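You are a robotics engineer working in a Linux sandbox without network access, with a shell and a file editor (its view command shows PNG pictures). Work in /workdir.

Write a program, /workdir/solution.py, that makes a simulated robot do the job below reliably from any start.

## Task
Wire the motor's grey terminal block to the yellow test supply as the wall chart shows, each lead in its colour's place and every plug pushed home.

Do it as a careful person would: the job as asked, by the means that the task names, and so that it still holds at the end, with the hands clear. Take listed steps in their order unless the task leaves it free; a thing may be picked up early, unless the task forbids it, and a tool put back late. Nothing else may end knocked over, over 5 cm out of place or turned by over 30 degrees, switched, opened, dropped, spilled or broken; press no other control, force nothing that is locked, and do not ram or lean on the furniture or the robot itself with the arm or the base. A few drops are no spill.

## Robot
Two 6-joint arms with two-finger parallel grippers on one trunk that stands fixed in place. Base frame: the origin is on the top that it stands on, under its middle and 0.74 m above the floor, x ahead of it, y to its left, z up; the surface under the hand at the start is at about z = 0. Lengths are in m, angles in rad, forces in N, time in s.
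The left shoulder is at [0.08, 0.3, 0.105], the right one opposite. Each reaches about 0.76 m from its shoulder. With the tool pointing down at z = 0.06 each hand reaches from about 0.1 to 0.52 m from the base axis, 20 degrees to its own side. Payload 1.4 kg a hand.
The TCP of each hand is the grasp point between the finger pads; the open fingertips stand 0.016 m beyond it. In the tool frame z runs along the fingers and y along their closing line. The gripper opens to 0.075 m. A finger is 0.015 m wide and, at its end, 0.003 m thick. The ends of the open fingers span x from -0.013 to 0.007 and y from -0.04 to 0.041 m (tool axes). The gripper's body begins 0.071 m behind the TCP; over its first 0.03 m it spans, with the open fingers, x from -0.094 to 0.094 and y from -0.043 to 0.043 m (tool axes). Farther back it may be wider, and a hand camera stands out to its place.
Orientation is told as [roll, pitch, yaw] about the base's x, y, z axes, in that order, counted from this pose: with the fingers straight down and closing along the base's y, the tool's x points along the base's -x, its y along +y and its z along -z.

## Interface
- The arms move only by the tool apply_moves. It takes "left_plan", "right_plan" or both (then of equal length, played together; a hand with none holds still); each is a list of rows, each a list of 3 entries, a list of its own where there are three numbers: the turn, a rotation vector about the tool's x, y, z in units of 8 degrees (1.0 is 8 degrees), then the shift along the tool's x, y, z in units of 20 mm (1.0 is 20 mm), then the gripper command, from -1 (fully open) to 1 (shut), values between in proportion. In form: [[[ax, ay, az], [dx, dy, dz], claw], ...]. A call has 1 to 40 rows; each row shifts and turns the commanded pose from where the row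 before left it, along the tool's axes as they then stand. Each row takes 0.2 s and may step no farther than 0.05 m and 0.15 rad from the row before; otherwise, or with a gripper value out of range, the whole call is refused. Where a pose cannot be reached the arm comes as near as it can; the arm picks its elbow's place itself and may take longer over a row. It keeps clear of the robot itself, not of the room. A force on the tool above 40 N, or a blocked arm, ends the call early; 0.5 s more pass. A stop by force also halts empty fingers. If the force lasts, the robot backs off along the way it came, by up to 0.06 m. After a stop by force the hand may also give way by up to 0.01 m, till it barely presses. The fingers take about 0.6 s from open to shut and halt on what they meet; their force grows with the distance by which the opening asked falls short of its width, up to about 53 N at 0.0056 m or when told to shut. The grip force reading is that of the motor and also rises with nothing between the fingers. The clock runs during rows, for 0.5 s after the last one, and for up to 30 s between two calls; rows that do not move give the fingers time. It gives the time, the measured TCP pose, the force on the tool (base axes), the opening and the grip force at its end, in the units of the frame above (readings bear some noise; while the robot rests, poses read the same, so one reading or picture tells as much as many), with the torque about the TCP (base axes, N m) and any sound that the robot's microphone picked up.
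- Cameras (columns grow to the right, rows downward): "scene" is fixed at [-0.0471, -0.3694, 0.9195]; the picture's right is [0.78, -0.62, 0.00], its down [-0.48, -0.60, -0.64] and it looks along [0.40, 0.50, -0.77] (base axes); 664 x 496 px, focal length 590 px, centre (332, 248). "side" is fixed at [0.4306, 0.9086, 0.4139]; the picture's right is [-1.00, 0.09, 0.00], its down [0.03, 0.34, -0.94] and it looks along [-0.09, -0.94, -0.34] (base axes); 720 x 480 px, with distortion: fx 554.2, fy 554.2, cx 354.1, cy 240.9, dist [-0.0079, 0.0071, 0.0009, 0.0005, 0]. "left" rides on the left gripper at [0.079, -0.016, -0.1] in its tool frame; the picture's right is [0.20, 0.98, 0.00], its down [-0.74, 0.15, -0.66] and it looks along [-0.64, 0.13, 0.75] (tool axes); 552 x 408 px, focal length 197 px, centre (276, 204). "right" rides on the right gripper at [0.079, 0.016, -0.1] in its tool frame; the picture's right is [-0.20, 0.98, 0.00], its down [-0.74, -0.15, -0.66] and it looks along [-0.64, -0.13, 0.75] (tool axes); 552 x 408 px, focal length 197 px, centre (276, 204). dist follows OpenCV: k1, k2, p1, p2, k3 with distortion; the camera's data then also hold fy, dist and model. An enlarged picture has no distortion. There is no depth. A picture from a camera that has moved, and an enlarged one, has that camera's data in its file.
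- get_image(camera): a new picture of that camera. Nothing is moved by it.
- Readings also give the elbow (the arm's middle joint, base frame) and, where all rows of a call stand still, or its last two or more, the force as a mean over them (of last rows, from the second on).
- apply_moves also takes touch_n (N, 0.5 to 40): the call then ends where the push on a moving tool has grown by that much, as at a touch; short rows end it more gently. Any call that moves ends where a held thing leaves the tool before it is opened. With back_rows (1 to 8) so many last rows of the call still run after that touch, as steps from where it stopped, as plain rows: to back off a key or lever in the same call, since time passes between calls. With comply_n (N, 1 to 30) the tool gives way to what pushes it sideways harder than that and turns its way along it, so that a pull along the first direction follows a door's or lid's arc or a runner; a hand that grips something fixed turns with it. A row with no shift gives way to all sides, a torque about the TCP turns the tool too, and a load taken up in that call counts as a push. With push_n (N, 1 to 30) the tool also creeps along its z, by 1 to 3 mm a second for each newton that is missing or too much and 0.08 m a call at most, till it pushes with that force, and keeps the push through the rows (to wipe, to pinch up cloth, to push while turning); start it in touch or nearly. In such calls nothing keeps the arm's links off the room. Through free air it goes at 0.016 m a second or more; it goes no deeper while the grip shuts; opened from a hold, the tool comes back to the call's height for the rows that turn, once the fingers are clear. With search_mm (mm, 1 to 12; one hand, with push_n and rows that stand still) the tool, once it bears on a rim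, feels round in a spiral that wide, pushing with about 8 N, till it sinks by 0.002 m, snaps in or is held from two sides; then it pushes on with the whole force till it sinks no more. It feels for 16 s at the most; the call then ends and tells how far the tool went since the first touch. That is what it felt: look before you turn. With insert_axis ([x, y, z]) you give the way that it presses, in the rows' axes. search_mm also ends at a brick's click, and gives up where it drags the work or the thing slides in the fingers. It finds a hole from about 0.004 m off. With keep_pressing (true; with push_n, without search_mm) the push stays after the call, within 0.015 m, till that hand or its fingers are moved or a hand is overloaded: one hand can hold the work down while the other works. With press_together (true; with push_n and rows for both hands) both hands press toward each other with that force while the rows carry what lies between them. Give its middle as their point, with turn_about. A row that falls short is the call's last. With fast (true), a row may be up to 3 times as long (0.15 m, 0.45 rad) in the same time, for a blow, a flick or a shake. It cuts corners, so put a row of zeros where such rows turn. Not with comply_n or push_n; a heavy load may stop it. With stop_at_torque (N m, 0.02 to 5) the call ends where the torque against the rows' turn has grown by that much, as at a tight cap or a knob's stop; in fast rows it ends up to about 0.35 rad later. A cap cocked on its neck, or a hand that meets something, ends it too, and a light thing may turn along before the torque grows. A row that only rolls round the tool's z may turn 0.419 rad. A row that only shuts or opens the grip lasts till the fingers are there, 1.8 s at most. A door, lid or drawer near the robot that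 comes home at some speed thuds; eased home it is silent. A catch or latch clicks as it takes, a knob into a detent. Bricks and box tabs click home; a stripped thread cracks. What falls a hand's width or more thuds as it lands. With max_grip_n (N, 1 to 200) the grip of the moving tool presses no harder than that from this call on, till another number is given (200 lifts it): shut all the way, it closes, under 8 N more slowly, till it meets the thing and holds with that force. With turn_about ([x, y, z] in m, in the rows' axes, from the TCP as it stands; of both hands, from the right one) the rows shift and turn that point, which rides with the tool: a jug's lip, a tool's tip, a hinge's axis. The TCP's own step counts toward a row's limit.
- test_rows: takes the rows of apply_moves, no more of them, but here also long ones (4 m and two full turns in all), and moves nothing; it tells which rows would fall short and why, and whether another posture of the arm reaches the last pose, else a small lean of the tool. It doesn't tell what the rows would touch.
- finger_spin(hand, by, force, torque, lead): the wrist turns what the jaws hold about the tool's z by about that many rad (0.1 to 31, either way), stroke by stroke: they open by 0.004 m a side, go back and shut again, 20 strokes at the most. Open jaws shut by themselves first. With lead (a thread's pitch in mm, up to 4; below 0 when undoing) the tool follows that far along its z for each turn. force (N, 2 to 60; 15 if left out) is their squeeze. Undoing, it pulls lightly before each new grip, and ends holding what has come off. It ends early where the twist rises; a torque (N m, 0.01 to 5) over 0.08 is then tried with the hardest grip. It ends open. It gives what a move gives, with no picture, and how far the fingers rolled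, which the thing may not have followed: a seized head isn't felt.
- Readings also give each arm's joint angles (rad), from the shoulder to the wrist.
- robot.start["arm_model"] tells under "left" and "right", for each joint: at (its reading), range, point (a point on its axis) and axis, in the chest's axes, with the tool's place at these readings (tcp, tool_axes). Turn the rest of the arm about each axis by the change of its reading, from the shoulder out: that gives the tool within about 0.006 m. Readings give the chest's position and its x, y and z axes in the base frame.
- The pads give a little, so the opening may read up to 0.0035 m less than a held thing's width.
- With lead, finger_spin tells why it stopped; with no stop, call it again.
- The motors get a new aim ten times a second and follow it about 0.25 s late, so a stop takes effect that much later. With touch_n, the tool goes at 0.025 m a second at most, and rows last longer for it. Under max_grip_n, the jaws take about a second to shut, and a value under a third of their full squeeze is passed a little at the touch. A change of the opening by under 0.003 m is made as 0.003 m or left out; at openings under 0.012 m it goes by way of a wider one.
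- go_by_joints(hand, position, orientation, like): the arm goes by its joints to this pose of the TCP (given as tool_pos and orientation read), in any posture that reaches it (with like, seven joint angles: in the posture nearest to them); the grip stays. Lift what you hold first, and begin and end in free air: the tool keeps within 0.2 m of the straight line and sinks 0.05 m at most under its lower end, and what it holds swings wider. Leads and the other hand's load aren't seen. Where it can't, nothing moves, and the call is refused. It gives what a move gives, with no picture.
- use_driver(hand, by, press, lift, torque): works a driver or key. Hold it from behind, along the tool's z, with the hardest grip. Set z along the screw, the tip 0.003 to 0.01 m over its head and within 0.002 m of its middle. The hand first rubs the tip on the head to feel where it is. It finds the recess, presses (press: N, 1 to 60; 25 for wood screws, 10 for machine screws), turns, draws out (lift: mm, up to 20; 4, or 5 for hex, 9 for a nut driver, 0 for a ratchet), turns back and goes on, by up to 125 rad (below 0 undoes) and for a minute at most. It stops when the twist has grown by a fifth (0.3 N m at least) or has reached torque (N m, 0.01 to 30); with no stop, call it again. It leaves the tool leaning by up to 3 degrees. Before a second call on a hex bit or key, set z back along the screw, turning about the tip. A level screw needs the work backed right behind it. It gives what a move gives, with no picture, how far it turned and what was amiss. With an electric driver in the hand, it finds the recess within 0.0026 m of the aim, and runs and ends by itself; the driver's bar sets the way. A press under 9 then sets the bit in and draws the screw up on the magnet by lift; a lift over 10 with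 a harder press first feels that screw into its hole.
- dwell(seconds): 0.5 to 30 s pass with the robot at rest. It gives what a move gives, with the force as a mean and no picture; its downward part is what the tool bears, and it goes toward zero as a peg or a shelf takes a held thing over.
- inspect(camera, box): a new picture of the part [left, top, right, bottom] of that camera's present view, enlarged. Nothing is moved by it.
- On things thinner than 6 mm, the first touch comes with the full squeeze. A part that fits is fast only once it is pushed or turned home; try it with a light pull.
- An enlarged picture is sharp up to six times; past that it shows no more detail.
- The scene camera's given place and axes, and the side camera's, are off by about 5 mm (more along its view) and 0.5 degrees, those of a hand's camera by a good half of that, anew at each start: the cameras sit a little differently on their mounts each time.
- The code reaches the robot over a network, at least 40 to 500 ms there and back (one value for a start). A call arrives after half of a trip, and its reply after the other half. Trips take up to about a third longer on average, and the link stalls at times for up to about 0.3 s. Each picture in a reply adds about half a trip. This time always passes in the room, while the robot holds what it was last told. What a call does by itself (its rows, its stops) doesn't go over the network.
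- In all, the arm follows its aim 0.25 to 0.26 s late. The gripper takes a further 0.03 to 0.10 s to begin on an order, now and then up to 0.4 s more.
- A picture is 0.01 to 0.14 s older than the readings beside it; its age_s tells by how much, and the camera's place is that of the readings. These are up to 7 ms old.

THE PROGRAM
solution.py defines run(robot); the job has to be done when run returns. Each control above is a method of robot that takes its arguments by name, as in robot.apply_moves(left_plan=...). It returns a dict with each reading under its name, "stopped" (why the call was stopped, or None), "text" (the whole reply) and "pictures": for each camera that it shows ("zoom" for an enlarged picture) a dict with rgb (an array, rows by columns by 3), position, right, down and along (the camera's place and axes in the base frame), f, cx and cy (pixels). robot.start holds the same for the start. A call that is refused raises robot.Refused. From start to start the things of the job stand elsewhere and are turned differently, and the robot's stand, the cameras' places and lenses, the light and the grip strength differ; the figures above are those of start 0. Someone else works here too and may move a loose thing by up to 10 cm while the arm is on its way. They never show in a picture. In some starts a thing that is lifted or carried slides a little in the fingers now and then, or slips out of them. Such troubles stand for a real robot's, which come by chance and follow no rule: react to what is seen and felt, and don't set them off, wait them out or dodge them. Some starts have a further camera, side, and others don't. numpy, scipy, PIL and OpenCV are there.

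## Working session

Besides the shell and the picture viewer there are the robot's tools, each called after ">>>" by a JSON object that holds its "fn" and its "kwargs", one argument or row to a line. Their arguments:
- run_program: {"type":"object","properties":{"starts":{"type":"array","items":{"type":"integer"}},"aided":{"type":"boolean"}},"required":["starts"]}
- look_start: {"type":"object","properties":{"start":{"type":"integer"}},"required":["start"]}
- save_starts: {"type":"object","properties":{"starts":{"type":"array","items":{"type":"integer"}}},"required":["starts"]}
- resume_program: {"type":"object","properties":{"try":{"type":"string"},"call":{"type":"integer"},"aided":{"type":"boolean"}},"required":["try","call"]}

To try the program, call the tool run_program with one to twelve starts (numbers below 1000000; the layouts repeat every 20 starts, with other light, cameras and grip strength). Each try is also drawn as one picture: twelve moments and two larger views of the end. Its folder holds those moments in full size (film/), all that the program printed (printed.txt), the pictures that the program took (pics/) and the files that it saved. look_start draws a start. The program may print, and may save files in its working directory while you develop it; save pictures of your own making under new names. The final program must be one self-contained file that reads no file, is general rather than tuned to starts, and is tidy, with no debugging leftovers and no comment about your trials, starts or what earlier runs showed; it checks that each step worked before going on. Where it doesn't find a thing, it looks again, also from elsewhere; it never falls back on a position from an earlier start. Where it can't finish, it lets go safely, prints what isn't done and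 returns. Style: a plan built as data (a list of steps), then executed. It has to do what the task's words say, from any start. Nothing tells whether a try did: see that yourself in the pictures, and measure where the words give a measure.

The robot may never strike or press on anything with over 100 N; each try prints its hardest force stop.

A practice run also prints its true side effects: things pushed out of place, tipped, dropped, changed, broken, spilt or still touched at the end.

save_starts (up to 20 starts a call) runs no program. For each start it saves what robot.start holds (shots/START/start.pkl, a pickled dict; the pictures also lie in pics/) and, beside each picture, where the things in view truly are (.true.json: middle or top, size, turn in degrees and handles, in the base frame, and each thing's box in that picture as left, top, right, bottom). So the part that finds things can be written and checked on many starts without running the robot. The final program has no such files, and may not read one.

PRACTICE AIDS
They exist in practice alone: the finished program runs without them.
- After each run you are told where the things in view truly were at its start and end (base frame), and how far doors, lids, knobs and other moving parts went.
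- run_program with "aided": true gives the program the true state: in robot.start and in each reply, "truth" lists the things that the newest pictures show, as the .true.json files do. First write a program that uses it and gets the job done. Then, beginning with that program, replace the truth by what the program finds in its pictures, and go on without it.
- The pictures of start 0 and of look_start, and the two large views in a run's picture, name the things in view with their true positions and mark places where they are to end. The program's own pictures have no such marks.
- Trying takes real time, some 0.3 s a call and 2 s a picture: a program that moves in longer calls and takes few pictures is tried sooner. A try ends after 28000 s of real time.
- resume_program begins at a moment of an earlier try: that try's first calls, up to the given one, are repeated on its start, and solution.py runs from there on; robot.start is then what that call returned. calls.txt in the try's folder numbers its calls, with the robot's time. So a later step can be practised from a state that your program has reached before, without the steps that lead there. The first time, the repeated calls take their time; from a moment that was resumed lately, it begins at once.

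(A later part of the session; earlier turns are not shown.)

```bash
cd /workdir && cat src/c_view.py src/d_plug.py
```

```text
# ---------------------------------------------------------------------------- pictures

WIDTH, HEIGHT = 552, 408
WIDE_BOX, HAND_BOX, HELD_BOX = (138, 20, 414, 224), (198, 120, 368, 246), (220, 124, 339, 212)
FINGERTIPS = np.array([[0.007, -0.039, 0.014], [0.007, 0.039, 0.014]])


class View:
    """A picture and the place and axes (right, down, along) of its camera."""

    def __init__(self, picture):
        self.rgb, self.focal = picture['rgb'], picture['f']
        self.centre = np.array([picture['cx'], picture['cy']]) - 0.5
        self.place = np.array(picture['position'])
        self.axes = stack(picture['right'], picture['down'], picture['along'])
        self.read = self.joints = None

    def moved(self, place, axes):
        view = copy(self)
        view.place, view.axes = place, axes
        return view

    def project(self, points):
        local = (points - self.place) @ self.axes
        return self.centre + self.focal * local[..., :2] / np.maximum(local[..., 2:], 1e-3)

    def slopes(self, pixels):
        return (pixels - self.centre) / self.focal

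    def rays(self, pixels):
        slopes = self.slopes(pixels)
        return unit(stack(slopes[..., 0], slopes[..., 1], 1.0) @ self.axes.T)

    def at_height(self, pixels, height):
        rays = self.rays(pixels)
        return self.place + rays * (height - self.place[2]) / np.minimum(rays[..., 2:], -1e-3)

    def scale(self, point):
        """Pixels to the metre at this point."""
        return self.focal / ((point - self.place) @ self.axes[:, 2])


def sample(image, pixels, outside=0.0):
    """The image's values at pixels of any shape."""
    flat = np.asarray(pixels, np.float32).reshape(-1, 2)
    padded = np.pad(flat, ((0, 1024 - len(flat) % 1024), (0, 0))).reshape(-1, 1024, 2)
    values = cv2.remap(image, padded, None, cv2.INTER_LINEAR, borderValue=(outside,) * 4)
    return values.reshape(-1, *image.shape[2:])[:len(flat)].reshape(pixels.shape[:-1] + image.shape[2:])


def blur(image, sigma):
    return cv2.GaussianBlur(image.astype(np.float32), (0, 0), sigma)


class Camera:
    """The camera on a hand."""

    def __init__(self, arm):
        self.arm = arm
        self.whole = View(arm.reply['pictures'][arm.hand])
        place, axes = arm.read_pose()
        self.nominal = (self.whole.place - place) @ axes, axes.T @ self.whole.axes
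        self.errors = np.zeros(6)

    def mount(self, errors=None):
        """The camera's place and axes in the tool frame."""
        errors = self.errors if errors is None else errors
        return self.nominal[0] + errors[:3], self.nominal[1] @ from_vector(errors[3:])

    def pose(self, q, errors=None):
        place, axes = self.arm.forward(q)
        offset, turned = self.mount(errors)
        return place + apply(axes, offset), axes @ turned

    def take(self, box):
        view = View(self.arm.robot.inspect(camera=self.arm.hand, box=[int(v) for v in box])['pictures']['zoom'])
        axes = view.axes @ self.nominal[1].T
        view.read = self.arm.inverse(view.place - axes @ self.nominal[0], axes)
        view.joints = view.read + self.arm.error(view.read)
        view.place, view.axes = self.pose(view.joints)
        return view

    def zoom(self, point, half_height):
        """An enlarged picture around a point."""
        self.whole.place, self.whole.axes = self.pose(self.arm.joints())
        half = np.clip(half_height * self.whole.scale(point), HEIGHT / 12, HEIGHT / 2)
        half = np.array([half * WIDTH / HEIGHT, half])
        middle = np.clip(self.whole.project(point), half, np.array([WIDTH, HEIGHT]) - half)
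        return self.take(np.round(np.r_[middle - half, middle + half]))


def dark_spots(view, height, radius):
    """The middles of the dark round spots of about this radius on a level surface."""
    grey = blur(view.rgb[..., :2].mean(2), 0.6)
    size = int(4 * radius * view.focal / (view.place[2] - height)) | 1
    ground = cv2.morphologyEx(grey, cv2.MORPH_CLOSE, np.ones((size, size), np.uint8))
    spots = []
    for limit in (0.55, 0.7, 0.85):
        for outline in cv2.findContours(np.uint8(grey < limit * ground), cv2.RETR_LIST, cv2.CHAIN_APPROX_NONE)[0]:
            if len(outline) < 14:
                continue
            points = view.at_height(outline[:, 0].astype(float), height)
            weights = np.linalg.lstsq(stack(2 * points[:, 0], 2 * points[:, 1], 1.0),
                                      dot(points[:, :2], points[:, :2]), rcond=None)[0]
            middle = np.r_[weights[:2], height]
            radii = np.linalg.norm(points - middle, axis=1)
            if not 0.7 < radii.mean() / radius < 1.3 or radii.std() > 0.04 * radius + 0.35 / view.scale(middle):
                continue
            circle = radii.mean() * level(np.linspace(0, 2 * np.pi, 24, endpoint=False))
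            hole, dark, around = (sample(grey, view.project(middle + k * circle)) for k in (0.1, 0.7, 1.4))
            if np.percentile(around, 20) > 1.2 * max(np.percentile(dark, 80), 1.1 * hole.mean()) and all(
                    np.linalg.norm(middle - spot) > radius for spot in spots):
                spots.append(middle)
    return np.array(spots).reshape(-1, 3)


def fingertips(views):
    """The picture slopes of the two open fingertips, which alone stay dark in all views."""
    grey = blur(np.percentile([view.rgb.mean(2) for view in views], 85, axis=0), 0.7)
    tips = []
    for left, right in ((0, WIDTH // 2), (WIDTH // 2, WIDTH)):
        part = grey[HEIGHT // 2:, left:right]
        limit = (np.percentile(part, 2) + np.median(part)) / 2
        count, labels, stats, _ = cv2.connectedComponentsWithStats(np.uint8(part < limit))
        if count < 2:
            raise Trouble('the fingertips are not seen')
        rows, columns = np.nonzero(labels == 1 + np.argmax(stats[1:, cv2.CC_STAT_AREA]))
        tips.append([left + columns[rows <= rows.min() + 2].mean(), HEIGHT // 2 + rows.min() - 0.5])
    return views[0].slopes(np.array(tips))


# ---------------------------------------------------------------------------- colours and plugs

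COLOURS = ('brown', 'blue', 'black', 'green')
PAD = np.array([-0.001, 0, 0.0095])  # where the fingers press on a plug, in the tool frame
HOLD = 0.005  # how far that is from the plug's rear


def tints(rgb):
    """The logarithms of green over red, of green over blue, and of the brightness."""
    red, green, blue = np.log(np.moveaxis(blur(rgb, 0.8), -1, 0) + 6)
    return stack(green - red, green - blue, (red + green + blue) / 3)


def ramp(value, low, high):
    return np.clip((value - low) / (high - low), 0, 1).astype(np.float32)


def paint(view, white, scale):
    """For each colour of lead, and for wood, how surely each pixel shows it (0 to 1)."""
    a, b, light = np.moveaxis(tints(view.rgb) - np.r_[white, 0].astype(np.float32), -1, 0)
    size = int(0.024 * scale) | 1
    dark = cv2.morphologyEx(light, cv2.MORPH_CLOSE, np.ones((size, size), np.uint8)) - light
    return {
        'brown': np.minimum(ramp(-a - 0.5 * b, 0.07, 0.16), ramp(-a, 0.1, 0.28)),
        'blue': ramp(-b, 0.08, 0.42),
        'green': np.minimum(ramp(a, 0.25, 0.55), ramp(b, 0.1, 0.3)),
        'black': np.minimum(ramp(dark - 2.5 * (a + b), -0.1, 0.4) * ramp(dark, 0.15, 0.4),
                            ramp(np.hypot(a, b), 0.28, 0.16)),
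        'wood': np.min([ramp(-a - 0.5 * b, 0.16, 0.09), ramp(b, 0.15, 0.27), ramp(b, 0.95, 0.8),
                        ramp(a, 0.02, -0.06)], 0)}


class Plug:
    """One pose of a plug, or many: the middle of its body, and the ways to its pin and to its cord."""

    def __init__(self, middle, axis, boss):
        self.middle, self.axis, self.boss = middle, axis, boss

    @classmethod
    def at(cls, x):
        """From a place, a heading, a dip and a roll."""
        axes = turn(2, x[..., 3]) @ turn(1, x[..., 4]) @ turn(0, x[..., 5])
        return cls(x[..., :3], axes[..., 0], axes[..., 1])

    def along(self, distance):
        """The point on the axis so far from the rear."""
        return self.middle + (distance - BODY_LENGTH / 2) * self.axis

    def tip(self):
        return self.along(BODY_LENGTH + PIN_LENGTH)

    def outlet(self):
        return self.along(BOSS_FROM_REAR) + BOSS_REACH * self.boss

    def covers(self, view, points):
        """Which of the points the view shows on the plug or at its edge."""
        body = self.along(np.linspace(0.003, BODY_LENGTH - 0.003, 9)[:, None])
        spots = np.vstack([body, self.outlet() - np.outer((0, 0.004, 0.008), self.boss)])
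        radii = np.r_[[BODY_RADIUS + 0.003] * 9, [BOSS_RADIUS + 0.0025] * 3]
        gaps = np.cross(unit(points - view.place)[:, None], spots - view.place)
        return (np.linalg.norm(gaps, axis=2) < radii).any(1)


def flanks(eye, start, end, radius, count=6):
    """Points on a cylinder's two straight edges as the eye sees them, and the outward ways there."""
    side = unit(np.cross(end - start, start - eye))[..., None, :]
    line = start[..., None, :] + np.linspace(0, 1, count)[:, None] * (end - start)[..., None, :]
    ways = side * np.repeat([1, -1], count)[:, None]
    return np.concatenate([line, line], -2) + radius * ways, ways


def cap(eye, middle, outward, radius, count=5, width=0.8):
    """Points on the outline of a cylinder's end as the eye sees it, and the outward ways there."""
    sight = unit(middle - eye)
    slant = dot(sight, outward)[..., None]
    side = unit(np.cross(outward, sight))
    near, ahead = np.sign(slant) * np.cross(outward, side), unit(outward - slant * sight)
    across = np.linspace(-width, width, count)[:, None]
    bulge = np.sqrt(1 - across ** 2)
    points = middle[..., None, :] + radius * (across * side[..., None, :] + bulge * near[..., None, :])
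    return points, unit(across * (np.abs(slant) * side)[..., None, :] + bulge * ahead[..., None, :])


def contrast(view, image, edge, step):
    """The image's values just inside an edge less those just outside."""
    points, ways = edge
    inner, outer = (sample(image, view.project(points + shift * ways), np.nan) for shift in (-step, step))
    return np.nan_to_num(inner - outer)


def body_score(view, mask, plug):
    rear, front = plug.along(0), plug.along(BODY_LENGTH)
    edges = (flanks(view.place, plug.along(0.002), plug.along(BODY_LENGTH - 0.002), BODY_RADIUS),
             cap(view.place, rear, -plug.axis, BODY_RADIUS), cap(view.place, front, plug.axis, BODY_RADIUS))
    inside = flanks(view.place, plug.along(0.004), plug.along(BODY_LENGTH - 0.004), 0.4 * BODY_RADIUS, 4)[0]
    steps = np.concatenate([contrast(view, mask, edge, 0.0016) for edge in edges], -1)
    return 0.7 * steps.mean(-1) + 0.3 * sample(mask, view.project(inside)).mean(-1)


def boss_score(view, mask, plug):
    edge = flanks(view.place, plug.outlet() - 0.006 * plug.boss, plug.outlet(), BOSS_RADIUS, 3)
    sides = contrast(view, mask, edge, 0.0016)
    return np.minimum(sides[..., :3], sides[..., 3:]).mean(-1)


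def end_marks(view, plug):
    """How clearly a pin shows before the body, and how clearly ribs show on its rear."""
    image = np.log(blur(view.rgb, 0.0003 * view.scale(plug.middle)) + 15)
    side = unit(np.cross(plug.axis, plug.middle - view.place))
    offsets = np.linspace(-0.005, 0.005, 21)[:, None, None] * side
    pin = plug.along(np.linspace(BODY_LENGTH + 0.004, BODY_LENGTH + 0.015, 12)[:, None])
    across = np.median(sample(image, view.project(pin + offsets)), axis=1)
    shine = np.minimum(*(np.linalg.norm(across[5:-5] - ground, axis=1) for ground in across[[0, -1]])).max()
    ribs = plug.along(np.linspace(0.002, 0.013, 45)[:, None]) + BODY_RADIUS * np.cross(side, plug.axis)
    along = sample(image, view.project(ribs + 0.4 * offsets)).mean((0, 2))
    return shine, np.median(np.abs(along[5:-5] - (along[:-10] + along[10:]) / 2))


def fit_plug(views, masks, guess):
    """The plug that the masks show near the guess, how well it fits, and how sure its pin's end is."""
    masks = [blur(mask, 0.0007 * view.scale(guess)) for view, mask in zip(views, masks)]
    doubt = 1 if len(views) == 1 else 0.25

    def body(x):
        plug = Plug.at(x)
        low = x[..., 2] - BODY_LENGTH / 2 * np.abs(np.sin(x[..., 4])) - BODY_RADIUS * np.abs(np.cos(x[..., 4]))
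        unlikely = (40 * np.maximum(-0.002 - low, 0) + doubt * 8 * np.clip(low - 0.003, 0, 0.01)
                    + doubt * 0.2 * np.minimum(np.abs(plug.axis[..., 2]), 0.5))
        return np.mean([body_score(view, mask, plug) for view, mask in zip(views, masks)], 0) - unlikely

    x, y, z = grid(*[np.arange(-0.03, 0.0301, 0.003)] * 2, np.arange(BODY_RADIUS, max(0.066, guess[2] + 0.02), 0.005))
    places = stack(guess[0] + x, guess[1] + y, z)
    thick = np.min([sample(blur(mask, 0.004 * view.scale(guess)), view.project(places))
                    for view, mask in zip(views, masks)], 0)
    places = places[np.argsort(2 * np.hypot(x, y) + 3 * doubt * z - thick)[:40]]
    index, angle, dip = grid(np.arange(len(places)), np.radians(np.arange(0, 180, 20)), np.radians([0, -35, 35, 75]))
    best, quality = search(body, np.c_[places[index], angle, dip, 0 * dip], [0.003, 0.003, 0.003, 0.2, 0.15, 0])
    choices = []
    for x in (best, best * [1, 1, 1, 1, -1, 1] + [0, 0, 0, np.pi, 0, 0]):
        rolled = x + np.outer(np.radians(np.arange(0, 360, 10)), np.eye(6)[5])
        plugs = Plug.at(rolled)
        bosses = np.mean([boss_score(view, mask, plugs) for view, mask in zip(views, masks)], 0)
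        bosses -= plugs.outlet()[:, 2] < -0.002
        plug = Plug.at(rolled[np.argmax(bosses)])
        shine, ribs = np.mean([end_marks(view, plug) for view in views], 0)
        choices.append((bosses.max() + 0.6 * shine + 6 * ribs, plug))
    (worse, _), (better, plug) = sorted(choices, key=lambda choice: choice[0])
    return plug, quality, better - worse


def refit_plug(view, mask, plug):
    """The plug as one more view shows it, shifted and turned on the level, and how well it fits."""
    mask = blur(mask, 0.0007 * view.scale(plug.middle))

    def moved(x):
        spin = turn(2, x[..., 2])
        return Plug(plug.middle + x * [1, 1, 0], apply(spin, plug.axis), apply(spin, plug.boss))

    def score(x):
        return body_score(view, mask, moved(x)) + 0.2 * boss_score(view, mask, moved(x))

    across = np.arange(-0.008, 0.0081, 0.002)
    best, quality = search(score, stack(*grid(across, across, 0.0)), [0.001, 0.001, 0.05])
    return moved(best), quality


def lumps(view, mask, height, least, most):
    """The places where the mask shows something whose half width lies in this range."""
    depth = cv2.distanceTransform(np.uint8(blur(mask, 1.0) > 0.45), cv2.DIST_L2, 5)
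    depth = blur(depth, 1.5)
    rows, columns = np.nonzero((depth > 2) & (depth >= cv2.dilate(depth, np.ones((15, 15), np.uint8))))
    points = view.at_height(stack(columns, rows).astype(float), height)
    half = depth[rows, columns] / view.scale(points)
    return points[(half > least) & (half < most)]


def hull(views, masks, middle, reach):
    """The points in the space around the middle that the masks cover wherever they are in view."""
    across = np.arange(-reach, reach, 0.002)
    points = stack(*grid(across + middle[0], across + middle[1], np.arange(0.002, 0.07, 0.002)))
    values = np.array([sample(blur(mask, 1.5), view.project(points), np.nan) for view, mask in zip(views, masks)])
    return points[((values > 0.7).sum(0) >= 2) & ~(values < 0.4).any(0)]


def held_plug(x):
    """A plug in the tool frame, from its tilt in the fingers' plane, two shifts, the hold and a skew."""
    tilt, shift, aside, hold, skew = np.moveaxis(x, -1, 0)
    axis = unit(stack(np.sin(tilt), skew, np.cos(tilt)))
    middle = PAD + stack(shift * np.cos(tilt), aside, -shift * np.sin(tilt))
    return Plug(middle + (BODY_LENGTH / 2 - hold)[..., None] * axis, axis, None)


def edge_field(view):
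    """For each pixel, how clearly an edge runs there, as a vector with twice the angle of its normal."""
    down, right = np.gradient(np.log(blur(view.rgb, 0.9) + 12), axis=(0, 1))
    field = stack(dot(right, right) - dot(down, down), 2 * dot(right, down))
    strength = np.linalg.norm(field, axis=-1) ** 0.5 + 1e-6
    nearby = cv2.dilate(strength, np.ones((5, 5))) + 2 * np.median(strength)
    return field / (strength * nearby)[..., None]


def edge_match(view, field, edge):
    """How well each set of points lies on edges that run across their outward ways."""
    points, ways = edge
    pixels = view.project(points)
    x, y = np.moveaxis(unit(view.project(points + 0.001 * ways) - pixels), -1, 0)
    return np.maximum(dot(sample(field, pixels), stack(x * x - y * y, 2 * x * y)), 0).mean(-1)


def fit_held(views, masks, tilts):
    """The plug between the fingers, near one of these tilts, and how well it fits the views (tool frame)."""
    view, eye = views[0], views[0].place
    mask, sharp = blur(np.mean(masks, 0), 2), np.mean([edge_field(one) for one in views], 0)

    def score(x, field):
        plug, odd = held_plug(x), (x[:, 1:] - [0, 0, HOLD, 0]) / [0.002, 0.001, 0.004, 0.06]
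        rear, front = plug.along(0), plug.along(BODY_LENGTH)
        brow, sides = cap(eye, front, plug.axis, BODY_RADIUS, 8), flanks(eye, plug.along(0.02), front, BODY_RADIUS, 4)
        core = plug.middle[:, None] + np.linspace(-0.012, 0.012, 5)[:, None] * plug.axis[:, None]
        open_rear = dot(unit(rear - eye), plug.axis) > 0.15
        parts = [(0.16, brow), (0.14, sides), (0.14, cap(eye, rear, -plug.axis, REAR_RADIUS, 5, 0.6)),
                 (0.05 * open_rear, cap(eye, rear, plug.axis, REAR_HOLE, 4)),
                 (0.05 * open_rear, cap(eye, rear, -plug.axis, REAR_HOLE, 4)),
                 (0.14, flanks(eye, plug.along(0.039), plug.along(0.0455), PIN_RADIUS, 4)),
                 (0.06, flanks(eye, plug.along(0.047), plug.along(0.048), 0.0016, 2)),
                 (0.1, cap(eye, plug.tip(), plug.axis, TIP_RADIUS, 3, 0.6)),
                 (-0.08, flanks(eye, plug.along(0.051), plug.along(0.052), 0.0018, 2))]
        return (sum(weight * edge_match(view, field, edge) for weight, edge in parts) - 0.004 * dot(odd, odd)
                + 0.1 * sample(mask, view.project(core)).mean(-1)
                + 0.08 * sum(contrast(view, mask, edge, 0.0012).mean(-1) for edge in (brow, sides)))

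    def brow_of(x):
        plug = held_plug(x)
        return cap(eye, plug.along(BODY_LENGTH), plug.axis, BODY_RADIUS, 3)[0][:, 1]

    soft, fine = 1.6 * blur(sharp, 2), [0.015, 0.0005, 0.0003, 0.0005, 0.02]
    tilt, shift, hold = grid(tilts, np.arange(-0.003, 0.0031, 0.001), np.arange(0.001, 0.012, 0.001))
    rough = search(lambda x: score(x, soft), stack(tilt, shift, 0.0005, hold, 0.0), 2 * np.array(fine))[0]
    # The body's front edge is sure: swing the plug about it, and slide it along the line of sight.
    swing, slide = grid(np.arange(-0.3, 0.3, 0.012), np.arange(-0.08, 0.08, 0.005))
    x, brow = rough + np.outer(swing, np.eye(5)[0]), brow_of(rough[None])
    x[:, 1:4] += apply(turn(1, -x[:, 0]), brow + slide[:, None] * (brow - eye) - brow_of(x)) * [1, 1, -1]
    best, quality = search(lambda x: score(x, sharp), search(lambda x: score(x, soft), x, fine, rounds=4)[:1], fine, rounds=10)
    return held_plug(best), quality


def fit_socket(view, guess, reach):
    """The middle of the socket's dark disc near the guess, and how clear its rim is."""
    image = np.log(blur(view.rgb[..., :2].mean(2), 0.0002 * view.scale(guess)) + 15)
    ways = level(np.linspace(0, 2 * np.pi, 48, endpoint=False))

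    def score(x):
        rim = stack(x[:, 0], x[:, 1], guess[2])[:, None] + DISC_RADIUS * ways
        return np.clip(-contrast(view, image, (rim, ways), 0.0005), -0.3, 1).mean(-1)

    across = np.arange(-reach, reach, 0.0007)
    best, quality = search(score, guess[:2] + stack(*grid(across, across)), [0.0005, 0.0005], rounds=5, size=100)
    return np.r_[best, guess[2]], quality


def fit_standing(views, masks, middle):
    """How much higher than with its middle here an upright plug shows, and how well it fits."""
    masks = [blur(mask, 0.0007 * view.scale(middle)) for view, mask in zip(views, masks)]

    def score(x):
        plug = Plug(middle + x, -UP + 0 * x, None)
        return np.mean([body_score(view, mask, plug) for view, mask in zip(views, masks)], 0) - 20 * np.hypot(x[:, 0], x[:, 1])

    best, quality = search(score, stack(0.0, 0.0, np.arange(-0.003, PIN_LENGTH, 0.001)), [0.001] * 3)
    return best[2], quality
```

```bash
cd /workdir && cat harness.py g.sh ed.py mk.sh cmdq.py
```

```text
"""dev only: log every call, replay logs"""
import pickle, time, glob, json, os, sys, traceback
import numpy as np
np.set_printoptions(precision=4,suppress=True,linewidth=170)
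class Logged:
    def __init__(s,robot):
        s._r=robot; s.start=robot.start; s.Refused=robot.Refused; s._f=open('calls.pkl','wb'); s.n=0; s.t=robot.start['t']; s.truth={}
        s.txt=open('dev.txt','w'); pickle.dump(('start',{},robot.start),s._f); s.pics=0; s.last=robot.start
    def say(s,*a): print('[%d t%.0f p%d]'%(s.n,s.t,s.pics),*a,file=s.txt,flush=True)
    def __getattr__(s,name):
        def call(**kw):
            s.n+=1
            try: r=getattr(s._r,name)(**kw)
            except s.Refused as e:
                s.say('REFUSED',name,e); raise
            s.t=r.get('t',s.t); slim=dict(r); s.last=r
            if r.get('pictures'):
                slim['pictures']={k:{a:b for a,b in v.items() if a!='rgb'} for k,v in r['pictures'].items()}; s.pics+=1
            pickle.dump((name,kw,slim),s._f); s._f.flush()
            extra=[l for l in r.get('text','').split('\n') if l and not l.startswith(('stops so far','t:','left_','right_','chest','left joints','right joints'))]
            if extra and name!='inspect': s.say('  !',name,extra)
            return r
        return call
def load(run):
    out=[]
    with open(run+'/calls.pkl','rb') as f:
        while True:
            try: out.append(pickle.load(f))
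            except EOFError: return out
def pic_files(run,calls):
    fs=sorted(glob.glob(run+'/pics/*_zoom.png'),key=lambda p:int(os.path.basename(p).split('_')[0]))
    n=sum(c[0]=='inspect' for c in calls)
    return fs[len(fs)-n:]
class Replay:
    class Refused(Exception): pass
    def __init__(s,run):
        s.calls=load(run); s.start=s.calls[0][2]; s.n=0; s.files=pic_files(run,s.calls); s.pics=0; s.t=0
    def say(s,*a): print('[%d t%.0f p%d]'%(s.n,s.t,s.pics),*a)
    def __getattr__(s,name):
        def call(**kw):
            import cv2
            s.n+=1; nm,k,r=s.calls[s.n]; assert nm==name,(s.n,nm,name)
            if name=='inspect':
                r=dict(r); r['pictures']={'zoom':dict(r['pictures']['zoom'],rgb=cv2.imread(s.files[s.pics])[...,::-1].copy())}; s.pics+=1
            s.t=r.get('t',s.t); s.last=r
            return r
        return call
def brief(v):
    n=type(v).__name__
    if n=='Plug':
        if v.boss is None: return 'Held(a%.1f rear%s tip%s)'%(np.degrees(np.arctan2(v.axis[0],v.axis[2])),(v.along(0)*1e3).round(1),(v.tip()*1e3).round(1))
        return 'Plug(%s ax%s boss%s)'%((v.middle*1e3).round(0),v.axis.round(2),v.boss.round(1))
    if n=='Grasp': return 'Grasp(c%.2f o%.3f t%.0f)'%(v.cost,v.opening,np.degrees(v.tilt))
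    if n=='Find': return 'Find(%s %s%s)'%(brief(v.plug),brief(v.grasp),' CROSSED'*int(v.crossed))
    if n=='View': return 'V%s'%getattr(v,'no','')
    if isinstance(v,(tuple,list)): return '('+' '.join(brief(x) for x in v[:5])+')'
    if isinstance(v,np.ndarray): return str(v.round(4)) if v.size<=6 else '.'
    if isinstance(v,float): return '%.4g'%v
    if isinstance(v,dict): return '.'
    return str(v)
def trace(G,robot):
    """log calls of the program's main functions; keep what the fits saw in fits.pkl"""
    depth=[0]; fits=open('fits.pkl','wb') if isinstance(robot,Logged) else None
    def wrap(owner,name,method,enter=False):
        get=owner.get if isinstance(owner,dict) else lambda n:getattr(owner,n,None)
        f=get(name)
        if f is None: return
        def g(*a,**k):
            b=a[1:] if method else a
            quiet=name=='fit_plug' and len(a[0])<2
            if enter: robot.say(' '*depth[0]+'>',name,brief(b))
            depth[0]+=1
            try: r=f(*a,**k)
            except G['Trouble'] as e:
                if not getattr(e,'told',0): robot.say(' '*depth[0]+'TROUBLE in',name,e); e.told=1
                raise
            finally: depth[0]-=1
            if quiet: return r
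            extra=''
            if name in('trim','nod'): extra='at %s'%((a[0].place_of(a[1])-(a[2] if name=='trim' else [0,0,a[2]]))*1e3).round(1); b=()
            if name=='push': extra='tip %s F %s'%(((a[0].arm.place_of(a[0].held.tip())-a[1])*1e3).round(1),a[0].arm.reading('ft_force')); b=a[3:]
            if not enter or r is not None and name!='survey': robot.say(' '*depth[0]+name,'' if enter else brief(b),'->',brief(r),extra)
            if name=='survey': robot.say({c:(np.array(v)[:4,:2]*1e3).round().astype(int).tolist() if v else [] for c,v in a[0].guesses.items()})
            if name=='insert': robot.say('DONE',b[0])
            if name=='find_racks': robot.say([x.pose for x in a[0].bench.rows()],a[0].arm.errors,a[0].camera.errors)
            if fits and name in('fit_plug','refit_plug','fit_held','fit_socket'):
                vs=a[0] if isinstance(a[0],list) else [a[0]]
                r0=r[0] if name=='fit_socket' else (r[0].middle,r[0].axis,r[0].boss)
                pickle.dump((name,[(v.no,v.place,v.axes) for v in vs],r0,r[1]),fits); fits.flush()
            return r
        if isinstance(owner,dict): owner[name]=g
        else: setattr(owner,name,g)
    take=G['Camera'].take
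    def take2(s,box):
        v=take(s,box); v.no=robot.pics-1; return v
    G['Camera'].take=take2
    for n in('fit_plug','refit_plug','fit_held','fit_socket','fit_standing'): wrap(G,n,False)
    for n in('trim','nod'): wrap(G['Arm'],n,True)
    for n in('push','close_on'): wrap(G['Wirer'],n,True)
    for n in('find_row','calibrate','find_racks','survey','examine','pick','pivot','turn_upright','insert','fetch','plan_pinch','lay_down','check','sweep','recover','wire','peck'): wrap(G['Wirer'],n,True,True)
#!/bin/bash
# g.sh run [pattern]
grep -E "${2:-TROUBLE|DONE|> wire|> pick|> fetch|close_on|> pivot|push|!|Error|REFUSED}" runs/$1/dev.txt | grep -v "\['stops so far[^']*'\]" | sed -e "s/'stops so far[^']*', //" -e 's/  */ /g' | cut -c1-${3:-150}
def sub(f,a,b):
    f='/workdir/src/'+f; s=open(f).read(); assert s.count(a)==1,(f,a,s.count(a)); open(f,'w').write(s.replace(a,b))
def between(f,a,b,new):
    f='/workdir/src/'+f; s=open(f).read(); i=s.index(a); j=s.index(b,i) if b else len(s); open(f,'w').write(s[:i]+new+s[j:])
cd /workdir; cat src/[a-y]_*.py > prog.py; cat prog.py src/${1:-z_dev}.py > solution.py
"""measured minus commanded joints (mrad): python3 cmd.py run lo hi"""
import sys,harness,numpy as np
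from prog import *
class R: start=None
def series(run):
    c=harness.load(run); arm=Arm(R,'left'); P=A=None
    for k,(n,kw,r) in enumerate(c):
        if n=='go_by_joints' and kw['hand']=='left':
            P=np.array(kw['position']); A=Rotation.from_euler('xyz',kw['orientation']).as_matrix()@HANG
        if n=='apply_moves':
            for a,d,g in kw.get('left_plan',[]):
                P=P+A@np.array(d)*0.02; A=A@from_vector(np.array(a)*np.radians(8))
        if P is not None and 'left_tool_pos' in r:
            arm.reply=r; p,a=arm.read_pose(); q=arm.inverse(p,a); qc=arm.inverse(P,A)
            yield k,n,kw,r,p,P,q,qc
if __name__=='__main__':
    for k,n,kw,r,p,P,q,qc in series(sys.argv[1]):
        if int(sys.argv[2])<=k<=int(sys.argv[3]): print(k,len(kw.get('left_plan',[])),'p',(p*1e3).round(1),'dp',((p-P)*1e3).round(1),'q',q.round(2),'dq',((q-qc)*1e3).round().astype(int),'F',np.array(r['left_ft_force']))
```

```bash
cd /workdir && ./g.sh 020_start25 "TROUBLE|DONE|> wire|> peck|push|peck ->|snap" 170 | head -150
```

```text
[76 t118 p40] > wire (brown L)
[165 t257 p72] > peck ([0.4033 0.4266 0.0549] [-0.0001 0.001 0. ])
[192 t285 p76] push ((8 13 16 16)) -> False tip [-0.6 0.2 -2.5] F [-1.0, -0.4, 15.4]
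[194 t288 p76] push ((5 0)) -> False tip [-0.1 0.2 0.3] F [-0.3, 0.0, -0.4]
[195 t289 p76] > peck ([0.4033 0.4266 0.0549] [-0.0004 0.0019 0. ])
[219 t313 p80] push ((8 13 16 16)) -> False tip [-1. 0.8 -1.7] F [1.5, 1.4, 15.9]
[221 t316 p80] push ((5 0)) -> False tip [ 0. -0.2 0.6] F [-0.9, -0.8, -0.9]
[222 t317 p80] > peck ([0.4033 0.4266 0.0549] [-0.001 0.0038 0. ])
[251 t346 p84] push ((8 13 16 16)) -> False tip [-1. 1.1 -1.9] F [0.6, 0.3, 15.2]
[253 t349 p84] push ((5 0)) -> False tip [ 0. -0.4 0.4] F [1.6, 0.5, 1.3]
[254 t350 p84] > peck ([0.4033 0.4266 0.0549] [-0. 0.0003 -0. ])
[288 t383 p88] push ((8 13 16 16)) -> False tip [-1.4 1.5 -2.2] F [0.9, 0.1, 16.4]
[290 t386 p88] push ((5 0)) -> False tip [-0.2 0.2 0.7] F [-1.9, -0.4, 0.1]
[310 t411 p93] > peck ([0.4035 0.4264 0.0549] [-0.0001 0.001 0. ])
[332 t433 p97] push ((8 13 16 16)) -> False tip [-0.5 -0.5 -1.8] F [1.2, 0.7, 16.3]
[334 t436 p97] push ((5 0)) -> False tip [0. 0.3 0.6] F [-0.7, -0.8, -1.1]
[335 t438 p97] > peck ([0.4035 0.4264 0.0549] [-0.0006 0.0008 0. ])
[367 t469 p101] push ((8 13 16 16)) -> False tip [-0.7 -0.7 -1.9] F [0.8, 0.9, 16.4]
[369 t472 p101] push ((5 0)) -> False tip [ 0.2 -0.3 0.8] F [0.3, 0.7, 0.7]
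[370 t473 p101] > peck ([0.4035 0.4264 0.0549] [-0.0002 0.0017 0. ])
[403 t506 p105] ! apply_moves ['heard: snap']
[403 t506 p105] push ((8 13 16 16)) -> True tip [ -1.6 -0.2 -17.4] F [1.4, 0.1, 12.6]
[405 t509 p105] push ((19 22)) -> False tip [ -2.8 0.6 -20.9] F [-0.5, -0.5, 20.8]
[410 t516 p105] push ((15 6 0 -3 0)) -> False tip [ -0.6 1. -17.1] F [-1.3, 0.3, -1.0]
[413 t520 p105] DONE L
[413 t520 p105] > wire (brown F1)
[473 t620 p132] TROUBLE in fetch the cord is not between the fingers
[476 t624 p132] > wire (brown F1)
[548 t743 p162] TROUBLE in fetch the cord is not between the fingers
[551 t747 p162] > wire (brown F1)
[607 t844 p192] TROUBLE in fetch the cord cannot be taken
[610 t848 p192] > wire (green E)
[683 t963 p219] > wire (green E)
[755 t1083 p246] > wire (green E)
[863 t1241 p279] > peck ([0.4041 0.3432 0.0549] [ 0.0003 -0.001 0. ])
[896 t1275 p283] push ((8 13 16 16)) -> False tip [ 0.8 0.1 -1.3] F [-0.7, 1.7, 13.2]
[898 t1278 p283] push ((5 0)) -> False tip [-0.8 -0.3 1.5] F [0.3, 0.1, 0.1]
[899 t1279 p283] > peck ([0.4041 0.3432 0.0549] [-0.0005 0.0019 0. ])
[930 t1310 p287] push ((8 13 16 16)) -> False tip [ 1.5 -0.6 -3.1] F [1.4, 0.6, 14.0]
[932 t1312 p287] push ((5 0)) -> False tip [-0.3 -0.3 -0.8] F [0.8, 0.7, 0.3]
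[933 t1313 p287] > peck ([0.4041 0.3432 0.0549] [ 0.0006 -0.0021 0. ])
[956 t1336 p291] push ((8 13 16 16)) -> False tip [ 1.9 0. -1.6] F [2.2, 0.2, 14.9]
[958 t1339 p291] push ((5 0)) -> False tip [ 0.1 -0.8 2.1] F [1.7, 0.8, 0.3]
[959 t1340 p291] > peck ([0.4041 0.3432 0.0549] [-0.001 0.003 0. ])
[982 t1363 p295] push ((8 13 16 16)) -> False tip [ 2.7 -0.6 -3.7] F [3.4, 0.4, 16.1]
[984 t1366 p295] push ((5 0)) -> False tip [ 0.2 -1. -0.5] F [-2.3, -0.1, -1.2]
[1009 t1396 p300] > peck ([0.4042 0.3431 0.0549] [ 0.0003 -0.0009 0. ])
[1037 t1424 p304] push ((8 13 16 16)) -> False tip [ 0.4 -0.7 -5.6] F [2.4, 1.4, 14.9]
[1039 t1427 p304] push ((5 0)) -> False tip [-0. -0.7 -2.9] F [-1.3, 1.3, 0.3]
[1040 t1428 p304] > peck ([0.4042 0.3431 0.0549] [ 0.0002 -0.0007 0. ])
[1072 t1461 p308] push ((8 13 16 16)) -> False tip [ 0.4 -0.7 -1.8] F [0.3, 0.0, 13.3]
[1074 t1464 p308] push ((5 0)) -> False tip [-0.8 0.1 0.5] F [-0.8, -1.1, -1.1]
[1075 t1465 p308] > peck ([0.4042 0.3431 0.0549] [ 0.0003 -0.0015 0. ])
[1097 t1487 p312] push ((8 13 16 16)) -> False tip [ 1. -0.8 -4.8] F [1.5, 0.9, 15.0]
[1099 t1490 p312] push ((5 0)) -> False tip [ 0.3 -0.8 -2. ] F [-1.3, 1.1, -1.8]
[1100 t1491 p312] > peck ([0.4042 0.3431 0.0549] [ 0.0002 0.0008 -0. ])
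[1135 t1526 p316] push ((8 13 16 16)) -> False tip [ 0.4 -6.8 -4.5] F [-0.1, -0.6, 10.1]
[1137 t1529 p316] push ((5 0)) -> False tip [ 0. -4.6 -2. ] F [0.3, -1.0, -0.6]
[1138 t1530 p316] TROUBLE in insert the pin does not find the socket
[1144 t1540 p316] > wire (green FR)
[1258 t1710 p349] > peck ([0.4069 0.0538 0.0385] [ 0.0002 -0.001 0. ])
[1287 t1742 p353] push ((8 13 16 16)) -> False tip [ 0. -0.6 -2.4] F [0.6, -0.3, 12.7]
[1289 t1745 p353] push ((5 0)) -> False tip [-1.2 0.1 1.8] F [-1.7, 1.1, -0.8]
[1290 t1746 p353] > peck ([0.4069 0.0538 0.0385] [ 0.0008 -0.0004 0. ])
[1303 t1758 p355] TROUBLE in trim the arm stopped: out of reach
[1309 t1768 p355] > wire (green FR)
[1417 t1927 p388] > peck ([0.4067 0.0544 0.0385] [ 0.0005 -0.0009 0. ])
[1434 t1944 p392] push ((8 13 16 16)) -> False tip [-1. -0.4 -2.5] F [1.1, -0.4, 16.7]
[1436 t1948 p392] push ((5 0)) -> False tip [-0.3 -0.4 0.9] F [-1.8, 2.8, -1.7]
[1437 t1949 p392] > peck ([0.4067 0.0544 0.0385] [ 0.0021 -0.0013 0. ])
[1453 t1966 p396] push ((8 13 16 16)) -> False tip [ -0.7 -1.3 -15.4] F [2.7, -1.3, 18.6]
[1457 t1972 p396] ! apply_moves ['heard: snap']
[1457 t1972 p396] push ((20 24 27 30 32)) -> True tip [ -4.9 0.5 -33.1] F [-0.9, 0.7, 25.4]
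[1462 t1980 p396] push ((15 6 0 -3 0)) -> False tip [ 0.3 -1.7 -21.3] F [-1.6, 3.0, -1.7]
[1465 t1984 p396] DONE FR
[1465 t1984 p396] > wire (blue N)
[1567 t2138 p432] > peck ([0.4043 0.3831 0.0549] [-0.0001 0.001 0. ])
[1575 t2147 p434] ! apply_moves ['heard: snap']
[1575 t2147 p434] push ((8 13 16 16)) -> True tip [ -0.3 0.4 -18.9] F [0.8, 0.4, 12.1]
[1577 t2150 p434] push ((19 22)) -> False tip [ -2.1 0. -22.5] F [-0.2, 1.2, 19.7]
[1582 t2157 p434] push ((15 6 0 -3 0)) -> False tip [ -0.9 0.7 -19.1] F [-1.3, 0.8, -1.8]
[1585 t2161 p434] DONE N
[1585 t2161 p434] > wire (blue B2)
[1646 t2261 p458] > wire (blue B2)
[1732 t2388 p487] > peck ([0.4068 0.0955 0.0385] [0.0005 0.0009 0. ])
[1739 t2396 p489] ! apply_moves ['heard: snap']
[1739 t2396 p489] push ((8 13 16 16)) -> True tip [ -1.1 0.9 -19.5] F [-0.1, 1.1, 13.8]
[1741 t2399 p489] push ((19 22)) -> False tip [ -1.3 0.6 -24. ] F [0.0, 1.7, 21.8]
[1746 t2407 p489] push ((15 6 0 -3 0)) -> False tip [ -0.4 1.2 -19.3] F [0.0, -0.1, 0.4]
[1749 t2411 p489] DONE B2
[1749 t2411 p489] > wire (black B1)
[1847 t2554 p521] > peck ([0.406 0.1379 0.0385] [ 0.0002 -0.001 0. ])
[1871 t2578 p525] push ((8 13 16 16)) -> False tip [-1.2 -1.3 -2.1] F [-0.7, 0.8, 14.5]
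[1873 t2581 p525] push ((5 0)) -> False tip [-0.1 -0.3 0.9] F [0.5, 0.6, 1.2]
[1874 t2582 p525] > peck ([0.406 0.1379 0.0385] [-0.0006 0.0026 0. ])
[1902 t2610 p529] push ((8 13 16 16)) -> False tip [-1.1 -2.2 -2. ] F [-0.1, 0.1, 15.3]
[1904 t2613 p529] push ((5 0)) -> False tip [ 0.2 -1.1 1.1] F [-0.4, 0.6, 0.8]
[1905 t2614 p529] > peck ([0.406 0.1379 0.0385] [-0. 0.0014 0. ])
[1925 t2634 p533] push ((8 13 16 16)) -> False tip [-1.1 -1.5 -2.1] F [0.4, -0.9, 15.5]
[1927 t2637 p533] push ((5 0)) -> False tip [ 0.3 -0.4 1.3] F [0.3, 0.5, -0.1]
[1928 t2638 p533] > peck ([0.406 0.1379 0.0385] [-0.0008 0.0035 0. ])
[1948 t2658 p537] push ((8 13 16 16)) -> False tip [-1.4 -2. -1.8] F [0.8, 0.8, 15.8]
[1950 t2661 p537] push ((5 0)) -> False tip [ 0.3 -0. 1. ] F [-0.4, 0.7, 0.9]
[1972 t2689 p542] > peck ([0.4059 0.1378 0.0385] [ 0.0002 -0.001 0. ])
[1980 t2699 p544] push ((8 13 16 16)) -> False tip [ -0.4 -0.4 -12.6] F [0.2, -0.1, 15.3]
[1984 t2705 p544] ! apply_moves ['heard: snap']
[1984 t2705 p544] push ((20 24 27 30 32)) -> True tip [ -3.8 1.3 -28.9] F [-0.8, -0.1, 26.2]
[1989 t2712 p544] push ((15 6 0 -3 0)) -> False tip [ 0. -0.6 -19.5] F [-2.5, 0.9, -0.5]
[1992 t2716 p544] DONE B1
[1992 t2716 p544] > wire (black F2)
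[2040 t2792 p566] TROUBLE in pick the arm stopped: stopped in row 6 (left hand): the held thing left the tool; the commanded pose is now the measured one
[2043 t2796 p566] > wire (black F2)
[2125 t2916 p595] > peck ([0.4066 0.1804 0.0385] [-0.0001 0.001 0. ])
[2136 t2928 p598] push ((8 13 16 16)) -> False tip [-0.1 0.7 -4.3] F [0.7, -1.3, 16.8]
[2138 t2931 p598] push ((5 0)) -> False tip [ 0.3 -0.4 -1.5] F [-0.1, 0.7, 0.8]
[2139 t2932 p598] > peck ([0.4066 0.1804 0.0385] [-0.0002 0.002 0. ])
[2153 t2947 p601] push ((8 13 16 16)) -> False tip [-0.6 0.9 -4.2] F [0.9, -0.1, 14.8]
[2155 t2950 p601] push ((5 0)) -> False tip [-0.2 -0.1 -1.3] F [-1.2, 0.5, -0.2]
[2156 t2951 p601] > peck ([0.4066 0.1804 0.0385] [-0.0005 0.0038 0. ])
[2178 t2973 p605] push ((8 13 16 16)) -> False tip [ 0.2 0.2 -4.3] F [1.9, -0.2, 16.7]
[2180 t2976 p605] push ((5 0)) -> False tip [ 0.5 -0.7 -1.7] F [-0.3, -0.7, 1.1]
[2181 t2977 p605] > peck ([0.4066 0.1804 0.0385] [-0.0004 0.0011 -0. ])
[2194 t2991 p608] push ((8 13 16 16)) -> False tip [-0.4 -0.2 -5.3] F [1.4, -0.1, 15.5]
[2196 t2994 p608] push ((5 0)) -> False tip [ 0. -1.2 -2.6] F [1.5, -0.4, 0.0]
[2216 t3021 p613] > peck ([0.4061 0.1797 0.0385] [-0. 0.001 0. ])
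[2224 t3030 p615] push ((8 13 16 16)) -> False tip [ -0.3 0. -12.5] F [1.6, -1.1, 16.4]
[2225 t3032 p615] ! apply_moves ['heard: snap']
[2225 t3032 p615] push ((20 24 27 30 32)) -> True tip [ -1. -0.5 -21. ] F [-0.9, -0.4, 17.2]
[2230 t3038 p615] push ((15 6 0 -3 0)) -> False tip [ -1.8 -0.7 -18. ] F [-4.3, 2.6, -2.0]
[2233 t3042 p615] DONE F2
```

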